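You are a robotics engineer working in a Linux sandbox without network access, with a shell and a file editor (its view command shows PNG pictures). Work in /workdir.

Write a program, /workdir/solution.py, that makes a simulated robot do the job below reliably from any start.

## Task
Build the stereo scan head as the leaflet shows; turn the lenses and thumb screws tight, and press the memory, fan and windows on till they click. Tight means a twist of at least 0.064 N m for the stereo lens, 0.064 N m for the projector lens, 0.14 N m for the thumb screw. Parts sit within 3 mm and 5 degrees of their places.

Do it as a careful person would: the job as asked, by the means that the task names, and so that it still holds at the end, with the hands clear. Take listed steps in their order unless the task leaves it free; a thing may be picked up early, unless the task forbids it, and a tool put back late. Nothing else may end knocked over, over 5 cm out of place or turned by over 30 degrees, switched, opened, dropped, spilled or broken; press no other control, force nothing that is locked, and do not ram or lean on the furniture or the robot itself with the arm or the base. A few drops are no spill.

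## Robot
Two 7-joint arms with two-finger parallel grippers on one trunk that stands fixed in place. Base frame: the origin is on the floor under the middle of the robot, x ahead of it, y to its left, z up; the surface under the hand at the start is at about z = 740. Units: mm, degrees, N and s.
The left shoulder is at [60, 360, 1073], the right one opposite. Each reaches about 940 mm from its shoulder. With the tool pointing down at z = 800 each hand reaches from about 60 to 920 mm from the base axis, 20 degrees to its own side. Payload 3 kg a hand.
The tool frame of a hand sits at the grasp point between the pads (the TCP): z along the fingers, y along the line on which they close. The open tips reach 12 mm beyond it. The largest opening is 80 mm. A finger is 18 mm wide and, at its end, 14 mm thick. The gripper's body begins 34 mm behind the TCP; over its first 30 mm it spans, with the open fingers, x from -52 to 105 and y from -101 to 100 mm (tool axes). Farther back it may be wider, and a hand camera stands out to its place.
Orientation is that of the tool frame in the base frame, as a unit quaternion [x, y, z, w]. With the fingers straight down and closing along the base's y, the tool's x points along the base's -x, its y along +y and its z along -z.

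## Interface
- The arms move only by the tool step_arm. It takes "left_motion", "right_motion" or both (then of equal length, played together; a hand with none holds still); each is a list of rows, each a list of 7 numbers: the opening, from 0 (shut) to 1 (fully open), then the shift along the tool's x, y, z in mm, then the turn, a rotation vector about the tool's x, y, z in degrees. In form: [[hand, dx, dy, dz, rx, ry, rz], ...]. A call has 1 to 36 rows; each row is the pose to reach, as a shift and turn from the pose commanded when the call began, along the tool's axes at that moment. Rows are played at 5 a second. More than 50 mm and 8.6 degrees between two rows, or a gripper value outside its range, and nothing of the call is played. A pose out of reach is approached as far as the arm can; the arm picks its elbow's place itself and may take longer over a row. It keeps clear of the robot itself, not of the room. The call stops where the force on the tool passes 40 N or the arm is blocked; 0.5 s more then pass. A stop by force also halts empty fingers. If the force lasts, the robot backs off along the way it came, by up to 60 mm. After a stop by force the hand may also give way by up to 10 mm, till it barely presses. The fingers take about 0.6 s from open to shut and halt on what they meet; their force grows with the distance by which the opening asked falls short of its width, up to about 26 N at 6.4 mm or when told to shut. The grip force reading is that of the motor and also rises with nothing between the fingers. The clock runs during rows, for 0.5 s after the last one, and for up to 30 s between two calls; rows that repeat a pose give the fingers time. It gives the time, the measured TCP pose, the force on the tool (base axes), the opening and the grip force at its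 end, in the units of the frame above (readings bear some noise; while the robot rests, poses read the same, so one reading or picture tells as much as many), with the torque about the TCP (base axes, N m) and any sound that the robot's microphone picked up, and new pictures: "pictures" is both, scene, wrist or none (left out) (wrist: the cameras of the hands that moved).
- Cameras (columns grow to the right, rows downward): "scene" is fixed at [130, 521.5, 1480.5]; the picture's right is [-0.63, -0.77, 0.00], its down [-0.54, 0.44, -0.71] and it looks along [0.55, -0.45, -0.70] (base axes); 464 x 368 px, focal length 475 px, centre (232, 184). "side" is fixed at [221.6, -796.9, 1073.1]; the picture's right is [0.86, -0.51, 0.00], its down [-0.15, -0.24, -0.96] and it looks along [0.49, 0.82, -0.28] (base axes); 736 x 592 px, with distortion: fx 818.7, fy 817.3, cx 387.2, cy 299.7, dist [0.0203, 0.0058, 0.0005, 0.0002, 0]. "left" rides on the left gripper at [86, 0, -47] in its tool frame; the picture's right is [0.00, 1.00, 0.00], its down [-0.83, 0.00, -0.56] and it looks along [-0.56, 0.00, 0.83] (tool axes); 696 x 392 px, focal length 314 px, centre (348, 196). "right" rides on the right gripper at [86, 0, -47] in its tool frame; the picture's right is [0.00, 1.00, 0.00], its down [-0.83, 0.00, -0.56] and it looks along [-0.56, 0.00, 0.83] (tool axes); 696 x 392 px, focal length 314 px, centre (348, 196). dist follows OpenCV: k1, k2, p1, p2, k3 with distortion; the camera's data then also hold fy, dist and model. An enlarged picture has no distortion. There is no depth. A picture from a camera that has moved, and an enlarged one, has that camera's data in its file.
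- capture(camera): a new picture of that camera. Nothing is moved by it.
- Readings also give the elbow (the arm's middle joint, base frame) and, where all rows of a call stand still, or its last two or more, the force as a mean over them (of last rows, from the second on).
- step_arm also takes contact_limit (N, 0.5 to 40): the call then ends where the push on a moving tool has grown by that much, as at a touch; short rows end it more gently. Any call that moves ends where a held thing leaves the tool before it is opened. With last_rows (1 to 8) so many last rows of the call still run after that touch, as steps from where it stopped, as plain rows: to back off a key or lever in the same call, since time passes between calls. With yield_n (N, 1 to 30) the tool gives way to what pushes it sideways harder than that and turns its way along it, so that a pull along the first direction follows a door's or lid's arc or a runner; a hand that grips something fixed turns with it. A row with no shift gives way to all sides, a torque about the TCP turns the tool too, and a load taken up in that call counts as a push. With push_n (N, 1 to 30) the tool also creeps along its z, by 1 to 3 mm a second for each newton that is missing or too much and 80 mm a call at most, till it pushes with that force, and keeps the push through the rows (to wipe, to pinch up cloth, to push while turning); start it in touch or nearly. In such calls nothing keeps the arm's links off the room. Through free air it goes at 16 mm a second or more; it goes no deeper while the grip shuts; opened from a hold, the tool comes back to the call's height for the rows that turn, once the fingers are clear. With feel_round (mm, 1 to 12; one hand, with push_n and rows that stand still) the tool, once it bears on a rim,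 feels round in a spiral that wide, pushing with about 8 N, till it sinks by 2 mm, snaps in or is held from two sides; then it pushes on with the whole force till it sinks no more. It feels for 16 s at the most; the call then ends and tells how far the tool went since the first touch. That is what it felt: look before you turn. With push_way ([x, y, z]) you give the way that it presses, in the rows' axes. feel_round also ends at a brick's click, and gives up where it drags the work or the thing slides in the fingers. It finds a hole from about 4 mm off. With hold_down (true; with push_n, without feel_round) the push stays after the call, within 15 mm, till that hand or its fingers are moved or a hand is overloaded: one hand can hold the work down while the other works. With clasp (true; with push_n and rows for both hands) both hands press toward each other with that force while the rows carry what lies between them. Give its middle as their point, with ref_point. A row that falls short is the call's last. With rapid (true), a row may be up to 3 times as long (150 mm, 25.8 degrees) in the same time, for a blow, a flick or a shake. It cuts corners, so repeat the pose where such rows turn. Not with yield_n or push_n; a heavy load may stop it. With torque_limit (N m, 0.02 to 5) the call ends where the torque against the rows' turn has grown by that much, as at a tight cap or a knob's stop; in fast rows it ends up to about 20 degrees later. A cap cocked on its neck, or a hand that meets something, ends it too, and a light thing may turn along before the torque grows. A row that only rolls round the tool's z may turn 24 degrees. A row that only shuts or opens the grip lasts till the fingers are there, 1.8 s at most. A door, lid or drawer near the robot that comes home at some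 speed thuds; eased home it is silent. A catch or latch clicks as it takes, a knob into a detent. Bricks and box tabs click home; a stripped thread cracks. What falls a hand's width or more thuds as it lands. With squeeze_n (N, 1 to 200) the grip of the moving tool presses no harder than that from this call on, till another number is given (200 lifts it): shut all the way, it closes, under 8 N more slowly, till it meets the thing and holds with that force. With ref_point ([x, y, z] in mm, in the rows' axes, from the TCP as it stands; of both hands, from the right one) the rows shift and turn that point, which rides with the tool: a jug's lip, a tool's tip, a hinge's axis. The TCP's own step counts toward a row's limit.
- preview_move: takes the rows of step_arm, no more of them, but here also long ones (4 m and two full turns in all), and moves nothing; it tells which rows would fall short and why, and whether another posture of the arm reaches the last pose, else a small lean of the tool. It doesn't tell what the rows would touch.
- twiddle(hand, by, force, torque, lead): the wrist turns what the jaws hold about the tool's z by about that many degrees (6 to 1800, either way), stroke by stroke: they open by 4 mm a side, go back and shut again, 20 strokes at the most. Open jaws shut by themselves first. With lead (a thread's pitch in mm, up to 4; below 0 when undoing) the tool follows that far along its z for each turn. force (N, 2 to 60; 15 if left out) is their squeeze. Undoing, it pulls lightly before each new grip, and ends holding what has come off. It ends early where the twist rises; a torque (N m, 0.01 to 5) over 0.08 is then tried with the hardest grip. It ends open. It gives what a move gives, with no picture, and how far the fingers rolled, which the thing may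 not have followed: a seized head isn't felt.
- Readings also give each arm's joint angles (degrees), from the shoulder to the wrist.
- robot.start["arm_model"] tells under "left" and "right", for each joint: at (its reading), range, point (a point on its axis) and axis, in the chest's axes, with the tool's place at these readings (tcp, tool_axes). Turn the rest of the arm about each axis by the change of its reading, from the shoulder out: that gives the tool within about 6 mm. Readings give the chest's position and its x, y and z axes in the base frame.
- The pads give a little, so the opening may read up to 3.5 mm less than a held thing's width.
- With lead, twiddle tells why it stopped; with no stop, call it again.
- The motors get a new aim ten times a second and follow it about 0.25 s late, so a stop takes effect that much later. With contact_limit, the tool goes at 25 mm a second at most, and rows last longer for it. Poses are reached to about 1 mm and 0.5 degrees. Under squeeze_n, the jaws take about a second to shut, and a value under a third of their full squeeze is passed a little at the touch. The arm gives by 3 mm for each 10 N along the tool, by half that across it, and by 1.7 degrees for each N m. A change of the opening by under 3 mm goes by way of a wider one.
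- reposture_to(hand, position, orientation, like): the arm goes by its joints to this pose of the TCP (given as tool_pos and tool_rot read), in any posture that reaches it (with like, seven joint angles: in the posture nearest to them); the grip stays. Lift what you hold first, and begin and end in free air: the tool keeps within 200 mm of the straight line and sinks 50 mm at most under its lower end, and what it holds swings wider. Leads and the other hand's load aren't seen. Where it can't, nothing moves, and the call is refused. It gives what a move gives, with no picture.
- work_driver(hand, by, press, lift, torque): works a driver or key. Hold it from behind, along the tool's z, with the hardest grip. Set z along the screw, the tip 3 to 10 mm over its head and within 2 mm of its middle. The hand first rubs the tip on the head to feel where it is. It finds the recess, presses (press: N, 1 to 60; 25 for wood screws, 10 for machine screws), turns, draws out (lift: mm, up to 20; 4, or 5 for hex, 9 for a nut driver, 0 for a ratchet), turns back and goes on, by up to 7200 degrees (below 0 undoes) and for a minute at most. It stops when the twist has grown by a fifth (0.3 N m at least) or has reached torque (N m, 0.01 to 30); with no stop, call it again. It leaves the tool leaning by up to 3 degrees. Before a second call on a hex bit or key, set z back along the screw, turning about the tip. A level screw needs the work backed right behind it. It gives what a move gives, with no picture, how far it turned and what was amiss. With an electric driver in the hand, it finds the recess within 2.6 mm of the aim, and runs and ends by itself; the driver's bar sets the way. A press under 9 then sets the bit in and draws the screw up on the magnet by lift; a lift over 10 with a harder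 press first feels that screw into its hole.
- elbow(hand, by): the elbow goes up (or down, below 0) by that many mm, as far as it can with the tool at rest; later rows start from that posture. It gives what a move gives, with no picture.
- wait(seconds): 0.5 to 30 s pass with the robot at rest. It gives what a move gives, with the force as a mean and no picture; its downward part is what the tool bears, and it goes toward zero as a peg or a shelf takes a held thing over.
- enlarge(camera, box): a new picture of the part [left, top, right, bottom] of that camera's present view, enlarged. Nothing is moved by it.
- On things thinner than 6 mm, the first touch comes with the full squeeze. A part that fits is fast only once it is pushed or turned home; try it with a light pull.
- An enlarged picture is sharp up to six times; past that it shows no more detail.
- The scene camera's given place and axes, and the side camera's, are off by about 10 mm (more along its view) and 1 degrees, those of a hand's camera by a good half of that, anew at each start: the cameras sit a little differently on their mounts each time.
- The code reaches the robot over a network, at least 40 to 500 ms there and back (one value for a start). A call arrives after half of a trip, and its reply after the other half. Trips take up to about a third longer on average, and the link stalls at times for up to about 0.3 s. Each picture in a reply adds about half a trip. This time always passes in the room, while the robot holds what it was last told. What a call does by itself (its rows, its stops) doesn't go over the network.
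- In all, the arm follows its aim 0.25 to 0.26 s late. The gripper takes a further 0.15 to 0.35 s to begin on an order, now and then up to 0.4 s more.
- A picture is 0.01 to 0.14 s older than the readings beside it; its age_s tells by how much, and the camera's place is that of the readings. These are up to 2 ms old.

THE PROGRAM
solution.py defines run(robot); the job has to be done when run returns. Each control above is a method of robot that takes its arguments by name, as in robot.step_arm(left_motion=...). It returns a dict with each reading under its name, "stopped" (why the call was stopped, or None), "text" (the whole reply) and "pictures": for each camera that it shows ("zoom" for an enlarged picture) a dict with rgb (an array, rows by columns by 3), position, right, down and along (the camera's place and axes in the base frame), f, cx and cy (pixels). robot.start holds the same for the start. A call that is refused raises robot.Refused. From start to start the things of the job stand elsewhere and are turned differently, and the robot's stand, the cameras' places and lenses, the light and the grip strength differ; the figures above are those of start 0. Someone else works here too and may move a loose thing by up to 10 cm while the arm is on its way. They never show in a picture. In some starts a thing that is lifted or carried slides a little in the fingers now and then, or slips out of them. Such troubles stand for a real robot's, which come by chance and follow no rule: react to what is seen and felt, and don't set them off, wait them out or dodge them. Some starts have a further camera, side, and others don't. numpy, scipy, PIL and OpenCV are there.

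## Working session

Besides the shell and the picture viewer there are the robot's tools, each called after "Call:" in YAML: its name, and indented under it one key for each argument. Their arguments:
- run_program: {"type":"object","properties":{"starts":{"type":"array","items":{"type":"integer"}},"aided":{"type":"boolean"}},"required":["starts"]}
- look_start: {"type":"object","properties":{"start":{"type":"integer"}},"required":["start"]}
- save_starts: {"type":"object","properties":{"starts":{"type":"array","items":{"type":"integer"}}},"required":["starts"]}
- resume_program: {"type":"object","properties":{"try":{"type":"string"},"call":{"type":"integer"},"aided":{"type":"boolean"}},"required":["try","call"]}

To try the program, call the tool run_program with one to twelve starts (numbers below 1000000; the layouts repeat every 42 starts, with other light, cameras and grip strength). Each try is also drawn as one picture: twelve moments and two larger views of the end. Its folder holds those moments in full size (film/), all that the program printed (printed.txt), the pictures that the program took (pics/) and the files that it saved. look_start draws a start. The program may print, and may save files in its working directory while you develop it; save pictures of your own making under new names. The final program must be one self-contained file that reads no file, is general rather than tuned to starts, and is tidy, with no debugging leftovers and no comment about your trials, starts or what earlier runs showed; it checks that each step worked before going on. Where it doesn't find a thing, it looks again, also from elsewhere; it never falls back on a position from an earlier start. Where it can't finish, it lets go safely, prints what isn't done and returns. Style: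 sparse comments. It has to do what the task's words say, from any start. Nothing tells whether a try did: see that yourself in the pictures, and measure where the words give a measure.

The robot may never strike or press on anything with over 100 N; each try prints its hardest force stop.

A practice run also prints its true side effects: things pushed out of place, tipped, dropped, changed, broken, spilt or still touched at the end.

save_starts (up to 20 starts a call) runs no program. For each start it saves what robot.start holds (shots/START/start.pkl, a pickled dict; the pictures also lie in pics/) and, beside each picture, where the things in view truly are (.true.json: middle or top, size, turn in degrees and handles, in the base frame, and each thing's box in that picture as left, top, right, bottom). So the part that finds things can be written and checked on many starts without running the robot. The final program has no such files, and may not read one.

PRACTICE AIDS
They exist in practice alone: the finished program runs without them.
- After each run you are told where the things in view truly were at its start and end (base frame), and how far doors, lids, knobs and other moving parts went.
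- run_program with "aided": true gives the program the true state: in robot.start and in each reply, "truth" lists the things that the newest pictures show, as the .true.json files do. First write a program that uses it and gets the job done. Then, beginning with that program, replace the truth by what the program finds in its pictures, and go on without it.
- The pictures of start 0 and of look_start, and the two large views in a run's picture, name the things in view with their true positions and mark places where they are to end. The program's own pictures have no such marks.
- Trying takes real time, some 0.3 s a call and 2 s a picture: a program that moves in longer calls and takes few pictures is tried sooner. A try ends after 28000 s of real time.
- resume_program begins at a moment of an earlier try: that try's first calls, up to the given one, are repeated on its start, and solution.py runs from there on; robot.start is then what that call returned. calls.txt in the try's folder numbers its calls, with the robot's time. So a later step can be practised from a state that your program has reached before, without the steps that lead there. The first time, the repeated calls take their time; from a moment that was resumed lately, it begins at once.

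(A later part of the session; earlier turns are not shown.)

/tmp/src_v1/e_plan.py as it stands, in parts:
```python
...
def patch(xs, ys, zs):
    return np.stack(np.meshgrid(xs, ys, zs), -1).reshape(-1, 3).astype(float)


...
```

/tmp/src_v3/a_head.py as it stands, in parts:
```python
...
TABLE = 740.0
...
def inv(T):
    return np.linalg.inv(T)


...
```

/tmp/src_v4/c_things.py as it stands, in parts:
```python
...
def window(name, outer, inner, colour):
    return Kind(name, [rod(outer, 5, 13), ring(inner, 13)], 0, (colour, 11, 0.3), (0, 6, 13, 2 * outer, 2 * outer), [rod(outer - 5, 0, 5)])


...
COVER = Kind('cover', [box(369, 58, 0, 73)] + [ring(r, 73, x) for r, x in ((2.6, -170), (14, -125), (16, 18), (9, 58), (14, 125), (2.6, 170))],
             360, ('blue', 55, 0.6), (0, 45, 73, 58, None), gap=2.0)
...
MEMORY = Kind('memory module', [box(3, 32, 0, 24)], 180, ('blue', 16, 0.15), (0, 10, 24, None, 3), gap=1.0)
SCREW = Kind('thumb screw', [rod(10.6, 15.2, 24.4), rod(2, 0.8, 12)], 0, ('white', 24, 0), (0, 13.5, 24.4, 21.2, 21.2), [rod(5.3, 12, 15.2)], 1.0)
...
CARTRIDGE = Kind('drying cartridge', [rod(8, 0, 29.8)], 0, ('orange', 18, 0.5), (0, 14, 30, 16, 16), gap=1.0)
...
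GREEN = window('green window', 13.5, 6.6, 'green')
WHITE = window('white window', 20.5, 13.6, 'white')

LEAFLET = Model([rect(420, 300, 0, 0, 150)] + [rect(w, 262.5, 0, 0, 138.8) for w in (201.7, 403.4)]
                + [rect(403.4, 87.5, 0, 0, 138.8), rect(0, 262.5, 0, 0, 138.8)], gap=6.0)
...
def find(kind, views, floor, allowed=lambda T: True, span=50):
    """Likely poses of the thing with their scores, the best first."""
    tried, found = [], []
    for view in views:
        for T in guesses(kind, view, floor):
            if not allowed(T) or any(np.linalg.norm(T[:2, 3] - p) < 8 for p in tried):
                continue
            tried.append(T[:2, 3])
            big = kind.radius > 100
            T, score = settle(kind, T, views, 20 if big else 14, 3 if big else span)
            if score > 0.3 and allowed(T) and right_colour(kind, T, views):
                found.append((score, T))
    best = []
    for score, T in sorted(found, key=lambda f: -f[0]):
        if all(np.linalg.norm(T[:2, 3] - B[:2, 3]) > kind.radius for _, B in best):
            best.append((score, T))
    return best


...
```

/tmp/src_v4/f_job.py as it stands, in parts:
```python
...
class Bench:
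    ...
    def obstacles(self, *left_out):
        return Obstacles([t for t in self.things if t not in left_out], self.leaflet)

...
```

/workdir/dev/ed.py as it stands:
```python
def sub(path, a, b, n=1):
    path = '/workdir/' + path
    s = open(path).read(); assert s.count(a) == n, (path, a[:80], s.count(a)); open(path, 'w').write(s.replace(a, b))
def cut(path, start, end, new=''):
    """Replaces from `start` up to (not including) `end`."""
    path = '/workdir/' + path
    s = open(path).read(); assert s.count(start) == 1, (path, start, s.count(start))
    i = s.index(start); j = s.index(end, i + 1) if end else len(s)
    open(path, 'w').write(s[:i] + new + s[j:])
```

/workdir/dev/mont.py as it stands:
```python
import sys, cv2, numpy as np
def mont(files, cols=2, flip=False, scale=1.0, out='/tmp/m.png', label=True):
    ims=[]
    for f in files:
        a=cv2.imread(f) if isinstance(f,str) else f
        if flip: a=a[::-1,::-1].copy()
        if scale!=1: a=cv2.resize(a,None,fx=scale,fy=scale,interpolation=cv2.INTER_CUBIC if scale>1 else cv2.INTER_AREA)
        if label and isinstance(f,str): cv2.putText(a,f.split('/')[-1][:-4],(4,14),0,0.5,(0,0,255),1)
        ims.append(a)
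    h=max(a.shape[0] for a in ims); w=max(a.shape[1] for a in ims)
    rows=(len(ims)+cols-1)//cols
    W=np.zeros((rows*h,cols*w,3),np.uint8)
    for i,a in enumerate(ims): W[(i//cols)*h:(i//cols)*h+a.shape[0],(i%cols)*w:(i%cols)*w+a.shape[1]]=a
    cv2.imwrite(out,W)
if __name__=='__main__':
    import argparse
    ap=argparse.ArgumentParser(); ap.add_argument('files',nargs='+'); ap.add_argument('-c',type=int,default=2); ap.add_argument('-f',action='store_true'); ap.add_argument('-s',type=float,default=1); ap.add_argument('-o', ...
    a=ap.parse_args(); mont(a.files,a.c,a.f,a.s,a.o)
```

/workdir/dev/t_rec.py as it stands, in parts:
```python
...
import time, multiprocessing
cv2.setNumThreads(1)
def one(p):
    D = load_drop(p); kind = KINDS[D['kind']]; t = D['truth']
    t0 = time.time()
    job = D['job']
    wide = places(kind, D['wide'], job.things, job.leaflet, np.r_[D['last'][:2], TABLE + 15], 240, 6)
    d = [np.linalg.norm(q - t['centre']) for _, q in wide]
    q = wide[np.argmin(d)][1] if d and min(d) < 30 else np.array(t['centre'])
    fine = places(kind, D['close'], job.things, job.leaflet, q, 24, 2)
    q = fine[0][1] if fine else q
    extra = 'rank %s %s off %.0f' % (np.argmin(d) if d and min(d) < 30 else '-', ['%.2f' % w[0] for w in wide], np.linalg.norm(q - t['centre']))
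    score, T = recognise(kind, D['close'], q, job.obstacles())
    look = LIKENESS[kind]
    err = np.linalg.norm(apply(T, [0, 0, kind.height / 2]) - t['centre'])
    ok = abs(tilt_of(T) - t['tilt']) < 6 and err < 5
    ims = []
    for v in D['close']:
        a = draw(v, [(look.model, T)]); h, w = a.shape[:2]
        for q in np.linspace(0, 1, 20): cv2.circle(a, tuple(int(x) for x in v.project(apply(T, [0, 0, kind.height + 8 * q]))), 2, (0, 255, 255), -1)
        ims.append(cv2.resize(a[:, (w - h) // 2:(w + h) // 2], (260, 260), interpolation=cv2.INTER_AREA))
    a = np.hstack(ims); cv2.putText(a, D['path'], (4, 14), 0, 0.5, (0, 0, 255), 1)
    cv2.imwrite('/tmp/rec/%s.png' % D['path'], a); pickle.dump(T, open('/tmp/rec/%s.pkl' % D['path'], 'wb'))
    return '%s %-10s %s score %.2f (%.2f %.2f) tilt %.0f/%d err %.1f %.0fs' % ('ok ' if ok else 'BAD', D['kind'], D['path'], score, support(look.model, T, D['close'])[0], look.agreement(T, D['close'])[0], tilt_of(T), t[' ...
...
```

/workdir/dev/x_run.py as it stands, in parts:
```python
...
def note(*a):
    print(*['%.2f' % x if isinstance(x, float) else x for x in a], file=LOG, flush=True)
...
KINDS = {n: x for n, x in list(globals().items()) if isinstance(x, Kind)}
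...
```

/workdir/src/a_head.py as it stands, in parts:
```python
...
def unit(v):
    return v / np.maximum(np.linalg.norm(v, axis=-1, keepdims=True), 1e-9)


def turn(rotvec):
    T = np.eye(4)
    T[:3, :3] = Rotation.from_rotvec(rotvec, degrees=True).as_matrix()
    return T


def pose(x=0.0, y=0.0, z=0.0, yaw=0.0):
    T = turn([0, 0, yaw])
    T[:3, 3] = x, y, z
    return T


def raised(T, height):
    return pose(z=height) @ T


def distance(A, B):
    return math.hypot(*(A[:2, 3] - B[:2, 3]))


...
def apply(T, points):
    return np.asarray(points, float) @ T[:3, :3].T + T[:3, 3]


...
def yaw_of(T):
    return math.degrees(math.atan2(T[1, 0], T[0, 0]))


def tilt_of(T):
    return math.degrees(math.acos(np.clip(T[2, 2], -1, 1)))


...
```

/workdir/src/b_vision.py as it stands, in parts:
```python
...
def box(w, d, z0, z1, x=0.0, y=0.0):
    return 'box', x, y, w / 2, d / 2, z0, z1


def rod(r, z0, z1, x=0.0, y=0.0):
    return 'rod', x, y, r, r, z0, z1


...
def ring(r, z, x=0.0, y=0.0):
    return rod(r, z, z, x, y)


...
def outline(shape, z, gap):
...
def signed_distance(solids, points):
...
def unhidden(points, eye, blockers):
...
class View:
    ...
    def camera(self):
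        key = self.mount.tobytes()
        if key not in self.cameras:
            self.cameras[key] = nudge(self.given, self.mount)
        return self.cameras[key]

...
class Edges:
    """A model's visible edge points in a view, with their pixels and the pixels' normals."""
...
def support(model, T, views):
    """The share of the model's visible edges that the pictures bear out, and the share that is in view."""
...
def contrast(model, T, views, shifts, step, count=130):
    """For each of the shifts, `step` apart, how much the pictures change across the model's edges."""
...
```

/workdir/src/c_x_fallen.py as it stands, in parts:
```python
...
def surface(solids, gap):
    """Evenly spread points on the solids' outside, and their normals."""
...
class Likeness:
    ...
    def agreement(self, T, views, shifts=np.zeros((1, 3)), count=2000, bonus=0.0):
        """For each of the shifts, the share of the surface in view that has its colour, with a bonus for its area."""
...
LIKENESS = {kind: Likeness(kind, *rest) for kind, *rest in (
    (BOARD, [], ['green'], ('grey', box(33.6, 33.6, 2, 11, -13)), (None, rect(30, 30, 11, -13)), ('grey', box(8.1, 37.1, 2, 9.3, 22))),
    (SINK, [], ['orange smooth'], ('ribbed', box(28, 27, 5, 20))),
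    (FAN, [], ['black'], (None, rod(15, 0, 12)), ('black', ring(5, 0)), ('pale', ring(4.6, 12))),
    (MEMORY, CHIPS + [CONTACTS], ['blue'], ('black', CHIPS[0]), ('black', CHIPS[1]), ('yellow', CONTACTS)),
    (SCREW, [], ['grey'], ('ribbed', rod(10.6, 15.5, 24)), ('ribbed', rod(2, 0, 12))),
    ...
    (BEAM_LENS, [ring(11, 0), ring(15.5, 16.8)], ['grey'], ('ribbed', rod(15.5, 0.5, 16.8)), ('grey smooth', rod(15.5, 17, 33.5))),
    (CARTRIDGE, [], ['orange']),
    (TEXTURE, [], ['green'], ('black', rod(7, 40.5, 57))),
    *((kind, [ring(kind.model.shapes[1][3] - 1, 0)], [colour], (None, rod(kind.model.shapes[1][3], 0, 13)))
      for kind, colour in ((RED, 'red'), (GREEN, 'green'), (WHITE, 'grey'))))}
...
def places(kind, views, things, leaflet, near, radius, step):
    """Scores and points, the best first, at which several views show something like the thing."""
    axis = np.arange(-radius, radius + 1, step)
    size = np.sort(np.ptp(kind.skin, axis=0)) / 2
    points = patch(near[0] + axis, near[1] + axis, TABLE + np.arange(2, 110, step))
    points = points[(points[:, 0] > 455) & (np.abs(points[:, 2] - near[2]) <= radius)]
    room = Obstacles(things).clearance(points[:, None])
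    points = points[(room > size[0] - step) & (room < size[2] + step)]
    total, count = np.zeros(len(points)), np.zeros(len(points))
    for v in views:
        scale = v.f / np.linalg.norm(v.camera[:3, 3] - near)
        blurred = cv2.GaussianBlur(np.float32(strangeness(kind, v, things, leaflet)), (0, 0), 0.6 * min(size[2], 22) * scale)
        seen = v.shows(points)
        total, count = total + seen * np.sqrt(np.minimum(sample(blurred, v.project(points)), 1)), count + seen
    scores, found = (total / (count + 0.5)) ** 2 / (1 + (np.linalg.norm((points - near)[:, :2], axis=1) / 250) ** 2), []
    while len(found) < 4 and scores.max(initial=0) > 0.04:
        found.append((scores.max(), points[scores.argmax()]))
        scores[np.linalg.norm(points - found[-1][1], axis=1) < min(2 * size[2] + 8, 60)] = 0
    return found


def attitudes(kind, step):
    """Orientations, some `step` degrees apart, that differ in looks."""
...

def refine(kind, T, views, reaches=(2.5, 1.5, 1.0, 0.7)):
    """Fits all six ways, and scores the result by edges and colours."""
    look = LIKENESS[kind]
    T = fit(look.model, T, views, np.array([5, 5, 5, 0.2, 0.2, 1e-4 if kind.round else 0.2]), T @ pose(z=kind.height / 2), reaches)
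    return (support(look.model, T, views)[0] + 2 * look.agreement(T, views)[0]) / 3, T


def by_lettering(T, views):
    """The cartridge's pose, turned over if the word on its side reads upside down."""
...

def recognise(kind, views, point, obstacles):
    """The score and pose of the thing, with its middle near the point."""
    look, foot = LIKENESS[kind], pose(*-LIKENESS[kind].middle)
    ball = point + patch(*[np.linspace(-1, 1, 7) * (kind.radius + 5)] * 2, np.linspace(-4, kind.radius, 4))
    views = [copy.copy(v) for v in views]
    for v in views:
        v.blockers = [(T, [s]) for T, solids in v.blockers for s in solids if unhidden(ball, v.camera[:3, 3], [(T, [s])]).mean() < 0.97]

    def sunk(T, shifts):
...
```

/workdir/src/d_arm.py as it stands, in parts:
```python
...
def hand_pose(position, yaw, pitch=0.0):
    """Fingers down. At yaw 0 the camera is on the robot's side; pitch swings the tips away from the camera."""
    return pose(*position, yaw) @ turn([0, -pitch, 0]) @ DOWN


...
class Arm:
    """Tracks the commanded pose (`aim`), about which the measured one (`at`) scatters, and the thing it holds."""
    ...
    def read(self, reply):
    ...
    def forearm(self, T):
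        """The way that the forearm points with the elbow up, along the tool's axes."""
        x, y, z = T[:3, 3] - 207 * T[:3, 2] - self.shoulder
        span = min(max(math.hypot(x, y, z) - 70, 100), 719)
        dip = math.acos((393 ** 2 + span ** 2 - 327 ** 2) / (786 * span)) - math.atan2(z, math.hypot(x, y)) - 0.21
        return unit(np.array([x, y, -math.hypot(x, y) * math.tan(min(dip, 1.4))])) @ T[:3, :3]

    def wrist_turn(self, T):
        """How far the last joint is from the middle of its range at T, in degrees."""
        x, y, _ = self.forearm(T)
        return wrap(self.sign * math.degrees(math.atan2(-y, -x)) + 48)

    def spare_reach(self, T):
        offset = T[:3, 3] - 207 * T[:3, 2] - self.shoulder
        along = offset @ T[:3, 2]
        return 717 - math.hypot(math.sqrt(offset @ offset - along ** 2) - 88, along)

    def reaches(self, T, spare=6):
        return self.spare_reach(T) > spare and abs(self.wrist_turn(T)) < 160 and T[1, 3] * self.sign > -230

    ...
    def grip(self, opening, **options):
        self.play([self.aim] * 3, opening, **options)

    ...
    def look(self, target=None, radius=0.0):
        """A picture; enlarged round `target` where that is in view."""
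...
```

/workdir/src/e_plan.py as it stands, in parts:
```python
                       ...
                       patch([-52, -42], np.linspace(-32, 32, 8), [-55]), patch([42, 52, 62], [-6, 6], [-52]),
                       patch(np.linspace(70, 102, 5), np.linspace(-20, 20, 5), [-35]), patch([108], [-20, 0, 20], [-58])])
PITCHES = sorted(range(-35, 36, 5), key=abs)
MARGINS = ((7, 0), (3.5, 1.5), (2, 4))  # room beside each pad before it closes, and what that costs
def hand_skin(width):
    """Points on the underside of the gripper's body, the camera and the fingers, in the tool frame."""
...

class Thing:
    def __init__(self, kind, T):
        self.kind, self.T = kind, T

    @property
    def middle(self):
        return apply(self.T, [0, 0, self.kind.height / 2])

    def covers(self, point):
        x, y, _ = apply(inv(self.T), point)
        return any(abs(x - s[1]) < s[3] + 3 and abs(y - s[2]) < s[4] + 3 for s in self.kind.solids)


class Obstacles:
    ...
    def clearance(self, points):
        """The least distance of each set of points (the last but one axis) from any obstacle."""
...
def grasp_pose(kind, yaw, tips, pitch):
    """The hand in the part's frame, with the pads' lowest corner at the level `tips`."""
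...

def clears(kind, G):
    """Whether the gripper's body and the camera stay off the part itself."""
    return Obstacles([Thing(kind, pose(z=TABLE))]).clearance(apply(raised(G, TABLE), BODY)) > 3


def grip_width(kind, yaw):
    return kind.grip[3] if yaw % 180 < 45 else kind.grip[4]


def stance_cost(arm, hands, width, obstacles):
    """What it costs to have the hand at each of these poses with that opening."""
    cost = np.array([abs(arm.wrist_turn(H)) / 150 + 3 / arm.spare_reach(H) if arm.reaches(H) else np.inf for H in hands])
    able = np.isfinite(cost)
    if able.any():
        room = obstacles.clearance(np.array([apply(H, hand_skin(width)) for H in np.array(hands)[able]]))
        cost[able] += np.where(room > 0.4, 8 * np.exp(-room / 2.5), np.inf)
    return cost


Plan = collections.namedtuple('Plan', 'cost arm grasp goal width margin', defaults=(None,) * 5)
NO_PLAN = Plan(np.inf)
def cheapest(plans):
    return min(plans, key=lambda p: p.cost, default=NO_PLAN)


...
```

```bash
cd /workdir && python3 - <<'E'
exec(open('/workdir/dev/ed.py').read())
sub('src/e_plan.py', """patch([108], [-20, 0, 20], [-58])])
""", """patch([108], [-20, 0, 20], [-58, -75]),
                       patch([-52], [-32, 0, 32], [-90]), patch([-32, 32], np.linspace(-101, 101, 9), [-100])]
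                      + [outline(ring(50, z), z, 25)[0][0] for z in (-125, -160)])
WRIST = 65 * unit(patch([-1, 0, 1], [-1, 0, 1], [-0.7]))
""")
sub('src/e_plan.py', "class Thing:", '''def hand_solids(width):
    half = width / 2
    fingers = [s for k in (-1, 1) for s in (box(18, 14, -6, 12, 0, k * (half + 7)), box(21, 22, -34, -6, 0, k * (half + 15)))]
    return fingers + [box(64, 202, -100, -34), box(20, 64, -90, -55, -42), box(40, 12, -70, -52, 52), box(38, 40, -75, -35, 89), rod(50, -260, -100)]


class Thing:''')
cut('src/e_plan.py', 'def stance_cost(', 'Plan = collections', '''def stance_cost(arm, hands, width, obstacles, least=0.4):
    """What it costs to have the hand at each of these poses with that opening."""
    cost = np.array([abs(arm.wrist_turn(H)) / 150 + 3 / arm.spare_reach(H) if arm.reaches(H) else np.inf for H in hands])
    able = np.isfinite(cost)
    if able.any():
        skin = hand_skin(width)
        room = obstacles.clearance(np.array([np.r_[apply(H, skin), arm.wrist(H) + WRIST] for H in np.array(hands)[able]]))
        cost[able] += np.where(room > least, 8 * np.exp(-room / 2.5), np.inf)
    return cost


''')
sub('src/e_plan.py', "'cost arm grasp goal width margin', defaults=(None,) * 5)", "'cost arm grasp goal width margin handover', defaults=(None,) * 6)")
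sub('src/d_arm.py', "    def spare_reach(", '''    def wrist(self, T):
        return apply(T, [*-88 * unit(self.forearm(T)[:2]), -207])

    def spare_reach(''')
E
cat > src/e_x_rescue.py <<'E'


# ---------------------------------------------------------------- planning for a thing that has fallen over

@functools.lru_cache(None)
def fine_surface(kind):
    return surface(kind.solids, min(1.5, kind.radius / 12))


def frame_of(y, z):
    T = np.eye(4)
    T[:3, 1:3] = np.c_[unit(y), unit(z - (z @ unit(y)) * unit(y))]
    T[:3, 0] = np.cross(T[:3, 1], T[:3, 2])
    return T


def pinch(points, normals, x, z):
    """Shuts the pads on points in the tool's axes, with the TCP at x, z: the cost, the middle along y and the width."""
    dx, y, dz = (points - [x, 0, z]).T
    between = (np.abs(dx) < 10.5) & (dz < 13)
    under = between & (dz > -7)
    if not under.any() or dz.min() < -30:
        return None
    low, high = y[under].min(), y[under].max()
    sure = under & (np.abs(dx) < 8) & (dz > -5) & (dz < 11.2)
    touch = [np.c_[dx, dz][sure & (np.abs(y - side) < 0.3) & (k * normals[:, 1] > 0.95)] for k, side in ((-1, low), (1, high))]
    if not (len(touch[0]) and len(touch[1])) or high - low > 66 or np.abs(y[between] - (low + high) / 2).max() > (high - low) / 2 + 3:
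        return None
    start, end = np.maximum(*(t.min(0) for t in touch)), np.minimum(*(t.max(0) for t in touch))
    extent = np.linalg.norm(end - start)
    if (end - start).min() < -0.5 or extent < 3:
        return None
    return max(0, 12 - extent) ** 2 / 25 + max(0, start[1] - 5) ** 2 / 6, (low + high) / 2, high - low


def pinches(kind, T):
    """Ways to grip the thing as it lies, as plans without an arm."""
    (points, normals), up = fine_surface(kind), T[2, :3]
    axes = [k * np.eye(3)[i] for k in (-1, 1) for i in ((2,) if kind.round else (0, 1, 2))]
    if kind.round:
        level = math.degrees(math.atan2(up[1], up[0])) + 90
        axes += [pose(yaw=level + yaw)[:3, 0] for yaw in range(0, 360, 30 if abs(up[2]) > 0.85 else 20)]
    floor = (points @ up).min()
    for y in (y for y in axes if abs(y @ up) < 0.5):
        for lean in range(-60, 61, 10):
            R = frame_of(y, -up) @ turn([0, lean, 0])
            local, facing, rise = points @ R[:3, :3], normals @ R[:3, :3], up @ R[:3, :3]
            middle, half = (local.max(0) + local.min(0)) / 2, np.ptp(local, axis=0) / 2
            for x in middle[0] + np.linspace(-1, 1, 7) * (half[0] + 1):
                lowest = (floor - rise[0] * x - rise[1] * middle[1] + 9 * abs(rise[0])) / rise[2] - 12
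                for z in lowest + np.array([0.3, 2, 4.5, 7.5, 11, 15, 20, 27, 36]) / rise[2]:
                    found = pinch(local, facing, x, z)
                    if found:
                        cost = found[0] + abs(lean) / 40 + 4 * abs(y @ up) + abs(x - middle[0]) / 30
                        yield Plan(cost, grasp=R @ pose(x, found[1], z), width=found[2])


def awkward(arm, hands):
    """An extra cost for leaning poses near the ends of the wrist's ranges."""
    return np.array([max(0, abs(arm.wrist_turn(H)) - 125) / 8 + 60 * max(0, arm.forearm(H)[2] - 0.85) for H in hands])


def pickups(arm, T, ways, obstacles):
    """Those of the ways that this arm can take without touching anything, the cheapest first."""
    found = []
    for width in {round(w.width) for w in ways}:
        some = [w for w in ways if round(w.width) == width]
        for margin, penalty in MARGINS:
            hands, opening = [T @ w.grasp for w in some], width + 2 * margin
            cost = stance_cost(arm, hands, opening, obstacles, 0.1) + awkward(arm, hands) + penalty
            for back in (8, 20, 45):
                able = np.flatnonzero(np.isfinite(cost))
                cost[able] += 0.2 * stance_cost(arm, [hands[i] @ pose(z=-back) for i in able], opening, obstacles)
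            found += [w._replace(cost=w.cost + c, arm=arm, margin=margin) for w, c in zip(some, cost) if c < np.inf]
            some = [w for w, c in zip(some, cost) if c > 4]
    return sorted(found, key=lambda w: w.cost)


def resting(kind, T, spot):
    """The pose T moved so that the thing touches the table, with its middle over the spot."""
    points = apply(T, kind.skin)
    return pose(*(spot[:2, 3] - points.mean(0)[:2]), TABLE - points[:, 2].min()) @ T


def set_down(kind, way, attitude, spot, obstacles):
    """The way, with the thing let go at the spot in that attitude at some yaw, or so near it that it settles there."""
    down = (attitude @ way.grasp)[:3, 2]
    lean, size = math.degrees(math.acos(-down[2])), np.ptp(apply(attitude, kind.skin), axis=0)
    slack = min(20, 0.6 * math.degrees(math.atan2(size[:2].min(), size[2])))
    best = NO_PLAN
    for tip in (t for t in np.linspace(0, slack, 3) if t <= lean < 60 + t):
        tipped = turn(tip * unit(np.cross(down, [0, 0, -1]))) @ attitude
        goals = [resting(kind, pose(yaw=yaw) @ tipped, spot) for yaw in range(0, 360, 30)]
        hands = [T @ way.grasp for T in goals]
        cost = way.cost + tip / 5 + stance_cost(way.arm, hands, way.width + 10, obstacles, 1) + awkward(way.arm, hands)
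        best = cheapest([best, way._replace(cost=cost.min(), goal=goals[cost.argmin()])])
    return best


def fit_in(way, goal, period, obstacles):
    """The way, with the thing taken straight to its goal."""
    goals = [goal @ pose(yaw=yaw) for yaw in range(0, 360, period or 15)]
    hands = [T @ way.grasp for T in goals]
    if tilt_of(hands[0]) < 142:
        return NO_PLAN
    cost = way.cost + (180 - tilt_of(hands[0])) / 12 + stance_cost(way.arm, hands, way.width + 6, obstacles)
    return way._replace(cost=cost.min(), goal=goals[cost.argmin()])


def top_grasps(kind):
    low, top = kind.grip[1:3]
    return [Plan(abs(pitch) / 10 + max(0, 12 - (top - tips)) ** 2 / 18, grasp=G, width=grip_width(kind, yaw))
            for yaw in range(0, 360, 30 if kind.round else 90) if grip_width(kind, yaw)
            for pitch in (0, -15, 15, -30, 30) for tips in np.arange(low, top - 5, 2.0)
            for G in [grasp_pose(kind, yaw, tips, pitch)] if clears(kind, G)]


def hands_apart(way, other):
    """The room between two hands on one thing, while the second comes and the first goes."""
    D = inv(way.grasp) @ other.grasp
    coming = np.concatenate([hand_skin(other.width + 7) - [0, 0, back] for back in (0, 5, 14, 30)])
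    going = np.concatenate([hand_skin(way.width + 7) - [0, 0, back] for back in (0, 5, 14, 30)])
    return min(signed_distance(hand_solids(way.width), apply(D, coming)).min(),
               signed_distance(hand_solids(other.width), apply(inv(D), going)).min())


def meeting(kind, way, other, obstacles):
    """The cost and the thing's pose at which two hands, one from each side, can both hold it."""
    a, b = way.grasp[:3, 2], other.grasp[:3, 2]
    base = inv(frame_of(way.arm.sign * (b - a), a + b + 0.01 * way.grasp[:3, 0])) @ pose(z=-kind.height / 2)
    turns = [turn([roll, 0, 0]) @ turn([0, angle, 0]) @ base for roll in (0, -20, 20) for angle in range(0, 360, 20)]
    turns = [T for T in turns if max((T @ w.grasp)[2, 2] for w in (way, other)) < 0.2]
    best = np.inf, None
    for level in range(860, 1001, 35) if turns else ():
        poses = [pose(x, 0, level) @ T for x in (540, 600) for T in turns]
        cost = (level - 860) / 70
        for w, back in ((way, 0), (way, 70), (other, 0), (other, 90)):
            hands = [T @ w.grasp @ pose(z=-back) for T in poses]
            cost = cost + stance_cost(w.arm, hands, 80, obstacles, 20) + awkward(w.arm, hands)
        best = min(best, (cost.min(), poses[cost.argmin()]), key=lambda b: b[0])
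    return best
E
```

```text
(no output)
```

```bash
cd /workdir && wc -l src/*.py && tail -5 src/e_x_rescue.py && grep -n "def wrist\|def forearm\|def hand_solids\|^WRIST\|def by_lettering\|def signed_distance" src/*.py && python3 -c "exec(open('dev/offline.py').read()); print('loads')"
```

```text
   82 src/a_head.py
  310 src/b_vision.py
  188 src/c_things.py
  220 src/c_x_fallen.py
  207 src/d_arm.py
  148 src/e_plan.py
  141 src/e_x_rescue.py
  430 src/f_job.py
 1726 total
        for w, back in ((way, 0), (way, 70), (other, 0), (other, 90)):
            hands = [T @ w.grasp @ pose(z=-back) for T in poses]
            cost = cost + stance_cost(w.arm, hands, 80, obstacles, 20) + awkward(w.arm, hands)
        best = min(best, (cost.min(), poses[cost.argmin()]), key=lambda b: b[0])
    return best
src/b_vision.py:38:def signed_distance(solids, points):
src/c_x_fallen.py:167:def by_lettering(T, views):
src/d_arm.py:66:    def forearm(self, T):
src/d_arm.py:73:    def wrist_turn(self, T):
src/d_arm.py:78:    def wrist(self, T):
src/e_plan.py:9:WRIST = 65 * unit(patch([-1, 0, 1], [-1, 0, 1], [-0.7]))
src/e_plan.py:24:def hand_solids(width):
loads
```

```bash
cd /workdir && python3 - <<'E'
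exec(open('/workdir/dev/ed.py').read())
sub('src/e_x_rescue.py', "lean, size = math.degrees(math.acos(-down[2])),", "lean, size = 180 - tilt_of(attitude @ way.grasp),")
sub('src/e_x_rescue.py', "math.degrees(math.acos(min(face[2], 1)))", "math.degrees(math.acos(min(face[2], 1.0)))")
sub('src/c_things.py', "        self.stands = name not in ('memory module', 'thumb screw')\n", "")
sub('src/c_things.py', "WHITE = window('white window', 20.5, 13.6, 'white')\n", "WHITE = window('white window', 20.5, 13.6, 'white')\nRACKED = MEMORY, SCREW  # these cannot stand by themselves\n")
sub('src/e_x_rescue.py', "return set_down(kind, way, np.eye(4), spot, obstacles) if kind.stands else fit_in(way, goal, kind.period, obstacles)", "return fit_in(way, goal, kind.period, obstacles) if kind in RACKED else set_down(kind, way, np.eye(4), spot, obstacles)")
E
timeout 570 python3 dev/t_rescue.py SCREW MEMORY LENS
```

```text
LENS      11_04 tilt  90 at [ 501 -161   14]  16s l 3.3 w30 m7 lean 60 -> tilt 0 lean 30
LENS      14_11 tilt  90 at [ 587 -241   14]  54s r 5.3 w34 m7 lean 0 HANDOVER z844 leans 71 31 room 5.9
LENS      15_03 tilt 180 at [614 171  17]  40s l 1.6 w30 m7 lean 0 HANDOVER z860 leans 90 90 room 11.0
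LENS      16_07 tilt  90 at [ 592 -344   14]   7s r 5.2 w30 m7 lean 20 -> tilt 20 lean 50
LENS      17_00 tilt 180 at [ 599 -156   17]  44s r 2.0 w30 m7 lean 0 HANDOVER z860 leans 90 90 room 11.1
MEMORY    10_07 tilt  90 at [716 411   1]  49s l 28.8 w24 m7 lean 0 -> tilt 90 lean 0
MEMORY    11_12 tilt  90 at [646 127   1]   6s r 16.8 w32 m7 lean 0 HANDOVER z855 leans 25 65 room 9.0
MEMORY    12_00 tilt  90 at [635 217   1]   8s l 16.3 w32 m7 lean 0 HANDOVER z853 leans 57 57 room 6.7
MEMORY    16_10 tilt  90 at [674  63  17]   8s l 18.2 w32 m7 lean 0 HANDOVER z894 leans 83 83 room 6.7
MEMORY    17_02 tilt  90 at [747 110   1]  34s l 29.8 w24 m7 lean 0 -> tilt 90 lean 0
SCREW     10_00 tilt  90 at [738  78  10]   7s NONE
SCREW     11_01 tilt  61 at [643 182   7]  22s l 13.8 w9 m7 lean 29 HANDOVER z849 leans 65 25 room 1.6
SCREW     13_06 tilt  62 at [612 426   7]   7s l 6.0 w21 m7 lean 50 -> tilt 0 lean 12
SCREW     14_14 tilt 180 at [740  60  27]  24s l 4.3 w4 m7 lean 10 HANDOVER z894 leans 85 85 room 7.0
SCREW     16_06 tilt 180 at [639 -10  12]  25s l 5.7 w4 m7 lean 10 HANDOVER z895 leans 91 91 room 7.0
```

```bash
cd /workdir
(python3 dev/t_rescue.py BOARD SINK FAN PROJECTOR CAMERA SLIDE BEAM_LENS CARTRIDGE TEXTURE > /tmp/rescue.txt 2>&1 &) ; cat dev/events.sh dev/show.sh; grep -h "LOST\|seek\|REGRIP\|relocate" runs/025_start*/log.txt runs/024_start*/log.txt | cut -c1-110 | grep -v "relocate 0.[789]" | head -50
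```

```text
#!/bin/bash
for d in /workdir/runs/$1_start*; do echo "--- ${d##*/}"; awk '/ final | relay /{split($0,a," / "); n=a[1]} /^   #/{c=$1} /SLID/{printf "%s%s slid %s (%s); ", n, c, $2, $3} /LOST|REGRIP|^seek|Trouble:|Error/{printf "[%s%s %s] ", n, c, $0} /feel_round/{printf "%s%s feel; ", n, c} /heard: [^s]/{match($0,/heard: [a-z, ]*/); printf "%s%s %s; ", n, c, substr($0,RSTART,RLENGTH)} /the force on the tool changed|blocked/{printf "%s%s touch; ", n, c} END{print ""}' $d/log.txt | sed 's/  */ /g'; done
#!/bin/bash
# show.sh TRY [width]
cd /workdir/runs/$1; grep -v "step_arm [lr] [0-9]*  t=.*w=[0-9.]* $" log.txt | grep -v "fit #\|contact_limit': 8.*w=[0-9.]* $\|'push_n': 1}.*w=[0-9.]* $\|^eased" | cut -c1-${2:-330} | sed 's/ j=[-0-9,]*//; s/^ *//; s/step_arm //; s/  */ /g'
relocate 0.44 [-0.01  0.  ] 0.16
relocate 0.53 [-0.43 -0.19] 0.59
LOST the pattern projector has left the fingers
seek pattern projector 0.71 [ 614.74 -391.65  740.  ] -71.25
LOST the projector lens has left the fingers
seek projector lens 0.37 [924.03 -83.69 740.  ] -90.00
seek projector lens 0.30 [823.05   8.53 740.  ] -90.00
seek projector lens 0.34 [925.61 117.7  740.  ] -90.00
seek projector lens 0.36 [916.03 -48.84 740.  ] -90.00
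seek projector lens 0.36 [916.03 -48.84 740.  ] -90.00
    self.seek(thing.kind, last)
  File "solution.py", line 1052, in seek
LOST the memory module has left the fingers
seek memory module 0.32 [771.57 213.24 740.  ] -65.01
seek memory module 0.34 [784.56 221.33 740.  ] -52.52
seek memory module 0.31 [784.72 220.31 740.  ] -47.02
seek memory module 0.38 [782.52 226.73 740.  ] -91.30
seek memory module 0.37 [779.16 218.94 740.  ] -133.14
    self.seek(thing.kind, last)
  File "solution.py", line 1052, in seek
LOST the stereo lens is not where it was
seek stereo lens 0.55 [548.7  -58.97 740.  ] -90.00
relocate 0.46 [0.19 0.27] 0.14
LOST the thumb screw has left the fingers
seek thumb screw 0.40 [855.3  270.79 740.  ] -90.00
seek thumb screw 0.37 [854.96 271.18 740.  ] -90.00
seek thumb screw 0.42 [919.28  97.03 740.  ] -90.00
seek thumb screw 0.35 [904.74  57.42 740.  ] -90.00
seek thumb screw 0.35 [851.19 261.49 740.  ] -90.00
seek thumb screw 0.40 [856.39 270.49 740.  ] -90.00
seek thumb screw 0.57 [850.55 258.62 740.  ] -90.00
LOST the processor board has left the fingers
seek processor board 0.32 [ 832.87 -314.28  740.  ] -2.67
    self.seek(thing.kind, last)
  File "solution.py", line 1052, in seek
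LOST the heat sink has left the fingers
seek heat sink 0.66 [582.14 211.25 740.  ] -109.49
relocate 0.45 [-0.03 -0.27] 0.12
LOST the cover has left the fingers
seek cover 0.90 [828.51 -82.87 740.  ] -105.04
relocate 0.49 [ 0.   -0.11] 0.09
LOST the heat sink is not where it was
seek heat sink 0.67 [639.91 237.46 740.  ] -110.67
relocate 0.49 [0.06 0.08] 0.01
seek cover 0.84 [861.52  41.81 740.  ] -82.78
LOST the stereo lens is not where it was
seek stereo lens 0.51 [ 605.66 -199.06  740.  ] -90.00
relocate 0.44 [-0.01 -0.35] 0.10
LOST the camera module is not where it was
seek camera module 0.57 [ 556.54 -379.79  740.  ] -78.40
```

```bash
cd /workdir && cat /tmp/rescue.txt && python3 - <<'E'
exec(open('/workdir/dev/ed.py').read())
cut('src/c_x_fallen.py', 'def recognise(', None, '''def best_of(scored, count):
    return [M for _, M in sorted(scored, key=lambda s: -s[0])[:count]]


class Sighting:
    """Weighs poses of a thing near `point` against a few views. Poses named M are those of its middle."""

    def __init__(self, kind, views, point, obstacles):
        self.kind, self.look, self.point, self.obstacles = kind, LIKENESS[kind], point, obstacles
        self.foot = pose(*-self.look.middle)
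        ball = point + patch(*[np.linspace(-1, 1, 7) * (kind.radius + 5)] * 2, np.linspace(-4, kind.radius, 4))
        self.views = [copy.copy(v) for v in views]
        for v in self.views:
            v.blockers = [(T, [s]) for T, solids in v.blockers for s in solids if unhidden(ball, v.camera[:3, 3], [(T, [s])]).mean() < 0.97]

    def sunk(self, T, shifts):
        points = apply(T, self.kind.skin[::3]) + shifts[:, None]
        depth = np.maximum(TABLE - 2 - points[..., 2].min(1), -8 - self.obstacles.clearance(points))
        return np.clip(0.04 * depth, 0, 0.2)

    def rough(self, M, step, n, edges=True):
        T, shifts = M @ self.foot, patch(*[step * np.arange(-n, n + 1)] * 3)
        scores = self.look.agreement(T, self.views, shifts, 60, 0.2)
        if edges:
            scores += contrast(self.look.model, T, self.views, shifts, step, 50) - self.sunk(T, shifts)
        return scores.max(), pose(*shifts[scores.argmax()]) @ M

    def exact(self, T):
        score, T = refine(self.kind, T, self.views)
        shown = sum(len(Edges(self.look.model, T, v).uv) for v in self.views)
        return score + 0.1 * math.log(shown + 1) - self.sunk(T, np.zeros((1, 3)))[0], T

    def turns(self, angle):
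        return [turn(r) for r in patch([-angle, 0, angle], [-angle, 0, angle], [0] if self.kind.round else [-angle, 0, angle])]

    def sure(self, T):
        """The pose, if the views bear it out."""
        edges, colours = support(self.look.model, T, self.views)[0], self.look.agreement(T, self.views)[0]
        note('   sighting', self.kind.name, edges, colours, T[:3, 3], tilt_of(T))
        return T if edges > 0.5 and colours > 0.6 and edges + colours > 1.3 else None

    def follow(self, T, reach, swing):
        """The thing's pose, from one that is off by up to `reach` mm and `swing` degrees."""
        found = [T @ inv(self.foot)]
        while reach > 2:
            found = best_of((self.rough(M @ R, reach / 3, 3) for M in found for R in self.turns(swing / 1.5)), 4)
            reach, swing = reach / 2, swing / 2
        return self.sure(best_of(map(self.exact, [T] + [M @ self.foot for M in found]), 1)[0])

    def recognise(self):
        """The thing's pose, however it lies."""
        kind, foot, rough = self.kind, self.foot, self.rough
        found = [pose(*self.point) @ R for R in attitudes(kind, 15 if kind.round else 22.5)]
        for step in () if kind.round else (kind.radius / 3, kind.radius / 7):
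            found = best_of((rough(M, step, 2, False) for M in found), max(200, len(found) // 3))
        found = best_of((rough(M, 3, 3 if kind.round else 2) for M in found[:300]), 40 if kind.round else 10)
        found = [best_of((rough(M @ R, 1.5, 1) for R in self.turns(6)), 1)[0] for M in found]
        found = best_of((self.exact(M @ foot) for M in found), 2)
        faces = [0, 0, 0], [180, 0, 0], [90, 0, 0], [-90, 0, 0], [0, 90, 0], [0, -90, 0]
        twins = [turn(faces[1])] if kind.round else [turn(r) @ pose(yaw=yaw) for yaw in range(0, kind.period, 90) for r in faces]
        half = pose(z=kind.height / 2)
        found += [M @ foot for M in best_of((rough(T @ half @ R @ inv(foot @ half), 1.5, 3) for T in found for R in twins), 6)]
        T = best_of(map(self.exact, found), 1)[0]
        return self.sure(by_lettering(T, self.views) if kind is CARTRIDGE else T)
''')
sub('src/c_x_fallen.py', "def refine(kind, T, views, reaches=(2.5, 1.5, 1.0, 0.7)):", "def refine(kind, T, views):")
sub('src/c_x_fallen.py', "T @ pose(z=kind.height / 2), reaches)", "T @ pose(z=kind.height / 2))")
sub('src/c_x_fallen.py', "    (CARTRIDGE, [], ['orange']),\n", "    (CARTRIDGE, [], ['orange']),\n    (COVER, [], ['blue']),\n")
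sub('src/c_x_fallen.py', "room > size[0] - step)", "room > size[0] - step - 3)")
sub('src/c_things.py', """any(np.linalg.norm(T[:2, 3] - p) < 8 for p in tried):
                continue
            tried.append(T[:2, 3])""", """any(distance(T, A) < 8 and abs(yaw_of(T) - yaw_of(A)) < 2 for A in tried):
                continue
            tried.append(T)""")
# planner
sub('src/e_plan.py', "def clears(", '''def backed(H, by):
    """The hand drawn up by so much, without shifting across its pads."""
    return pose(*by * unit([0, 0, 1] - H[2, 1] * H[:3, 1])) @ H


def clears(''')
sub('src/e_plan.py', "margin handover', defaults=(None,) * 6)", "margin handover loose', defaults=(None,) * 7)")
sub('src/e_x_rescue.py', "[hands[i] @ pose(z=-back) for i in able]", "[backed(hands[i], back) for i in able]")
sub('src/e_x_rescue.py', "for back in (8, 20, 45):", "for back in (8, 20):")
sub('src/e_x_rescue.py', "for back in (0, 5, 14, 30):", "for back in (0, 5, 14, 35, 80):")
sub('src/e_x_rescue.py', "def awkward(", '''def scoops(kind, T):
    """Loose grips across the thing's middle from any side, good only for moving it."""
    points = apply(T, fine_surface(kind)[0])
    for yaw, lean, share in patch(range(0, 360, 15), range(-60, 61, 10), (0.1, 0.35)):
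        level = points[:, 2].min() + share * np.ptp(points[:, 2]) + 9 * (math.cos(math.radians(lean)) + abs(math.sin(math.radians(lean))))
        H = hand_pose((*points.mean(0)[:2], level), yaw, lean) @ pose(z=-3)
        x, y, z = apply(inv(H), points).T
        across = y[(np.abs(x) < 10.5) & (z < 13)]
        if z.min() > -30 and len(across) and np.ptp(across) < 66:
            yield Plan(abs(lean) / 40 + np.ptp(across) / 8, grasp=inv(T) @ H @ pose(y=(across.min() + across.max()) / 2), width=round(np.ptp(across)), loose=True)


def awkward(''')
cut('src/e_x_rescue.py', "    gap = apply(T, kind.skin)", "def resting(", '''    lowest = T[2, 3] if tilt_of(T) < 0.1 else apply(T, kind.skin)[:, 2].min()
    gap = min(lowest - TABLE - np.array([0, 16, 73, 89]), key=abs)
    return raised(T, -gap) if abs(gap) < 2 or lowest < TABLE else T


''')
sub('src/e_x_rescue.py', "made exact where the thing lies flat or on the table.", "made exact where the thing lies flat, and on the table, the chassis or the cover.")
cut('src/e_x_rescue.py', "    ways = list(pinches(kind, T))", None, '''    def possible(ways):
        return sorted((w for arm in arms for w in pickups(arm, T, ways, obstacles)), key=lambda w: w.cost)

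    def moved(way, there):
        return way._replace(goal=there, cost=way.cost + stance_cost(way.arm, [there @ way.grasp], way.width + 10, obstacles, -1.5)[0])

    ways = possible(list(pinches(kind, T)))
    best = first(ways, finish)
    if best.cost > 9 and kind is not COVER:
        takers = sorted((finish(w._replace(arm=arm)) for w in top_grasps(kind) for arm in arms), key=lambda w: w.cost)
        best = cheapest([best, handover(kind, ways, takers, obstacles, best.cost)])
    if relay and ways and best.cost > ways[0].cost + 14:
        for yaw in (0, 90, 180, 270):
            there = resting(kind, pose(yaw=yaw) @ lying_flat(kind, T), spot)
            way = first(ways[:40], lambda w: moved(w, there))
            if way.cost < best.cost:
                onward = rescue(kind, there, arms, goal, spot, obstacles, False).cost
                best = cheapest([best, way._replace(cost=onward + way.cost / 2 + 4)])
    if relay and not best.arm:
        places = [resting(kind, pose(yaw=yaw) @ T, spot) for yaw in range(0, 360, 45)]
        best = first(possible(list(scoops(kind, T))), lambda w: cheapest(moved(w, there) for there in places))
    return best
''')
sub('src/e_x_rescue.py', "places = [resting", "poses = [resting")
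sub('src/e_x_rescue.py', "for there in places))", "for there in poses))")
sub('dev/t_rec.py', "score, T = recognise(kind, D['close'], q, job.obstacles())", "S = Sighting(kind, D['close'], q, job.obstacles()); sure = S.sure; S.sure = lambda T: T; T = S.recognise(); score = float(sure(T) is not None)")
sub('dev/t_rec.py', "cv2.setNumThreads(1)", "cv2.setNumThreads(1); note = lambda *a: None")
E
```

```text
BEAM_LENS 11_07 tilt  90 at [576  -6  15]  20s l 4.6 w31 m7 lean 50 -> tilt 10 lean 30
BEAM_LENS 14_09 tilt 180 at [527 204  17]  39s l 1.9 w31 m7 lean 0 HANDOVER z895 leans 90 90 room 13.8
BEAM_LENS 17_05 tilt  90 at [ 676 -350   15]  11s r 5.9 w31 m7 lean 40 -> tilt 20 lean 30
BOARD     11_08 tilt  10 at [616 268  12]   4s l 3.8 w34 m7 lean 0 -> tilt 0 lean 10
BOARD     12_06 tilt 180 at [622 428   5]  11s l 7.4 w42 m7 lean 10 HANDOVER z895 leans 89 89 room 7.9
BOARD     13_13 tilt 180 at [753 -16   5]   7s r 9.8 w42 m7 lean 10 HANDOVER z860 leans 85 85 room 8.8
CAMERA    11_11 tilt 170 at [597 304  18]  18s l 2.7 w29 m7 lean 6 HANDOVER z895 leans 91 91 room 12.1
CAMERA    12_08 tilt  90 at [ 646 -156   14]  34s l 5.7 w29 m7 lean 20 HANDOVER z890 leans 73 73 room 6.3
CAMERA    15_00 tilt 180 at [ 588 -115   15]  23s l 3.4 w29 m7 lean 0 HANDOVER z895 leans 90 90 room 6.5
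CAMERA    17_03 tilt  90 at [ 514 -102   14]  12s l 8.6 w29 m7 lean 20 -> tilt 20 lean 50
```

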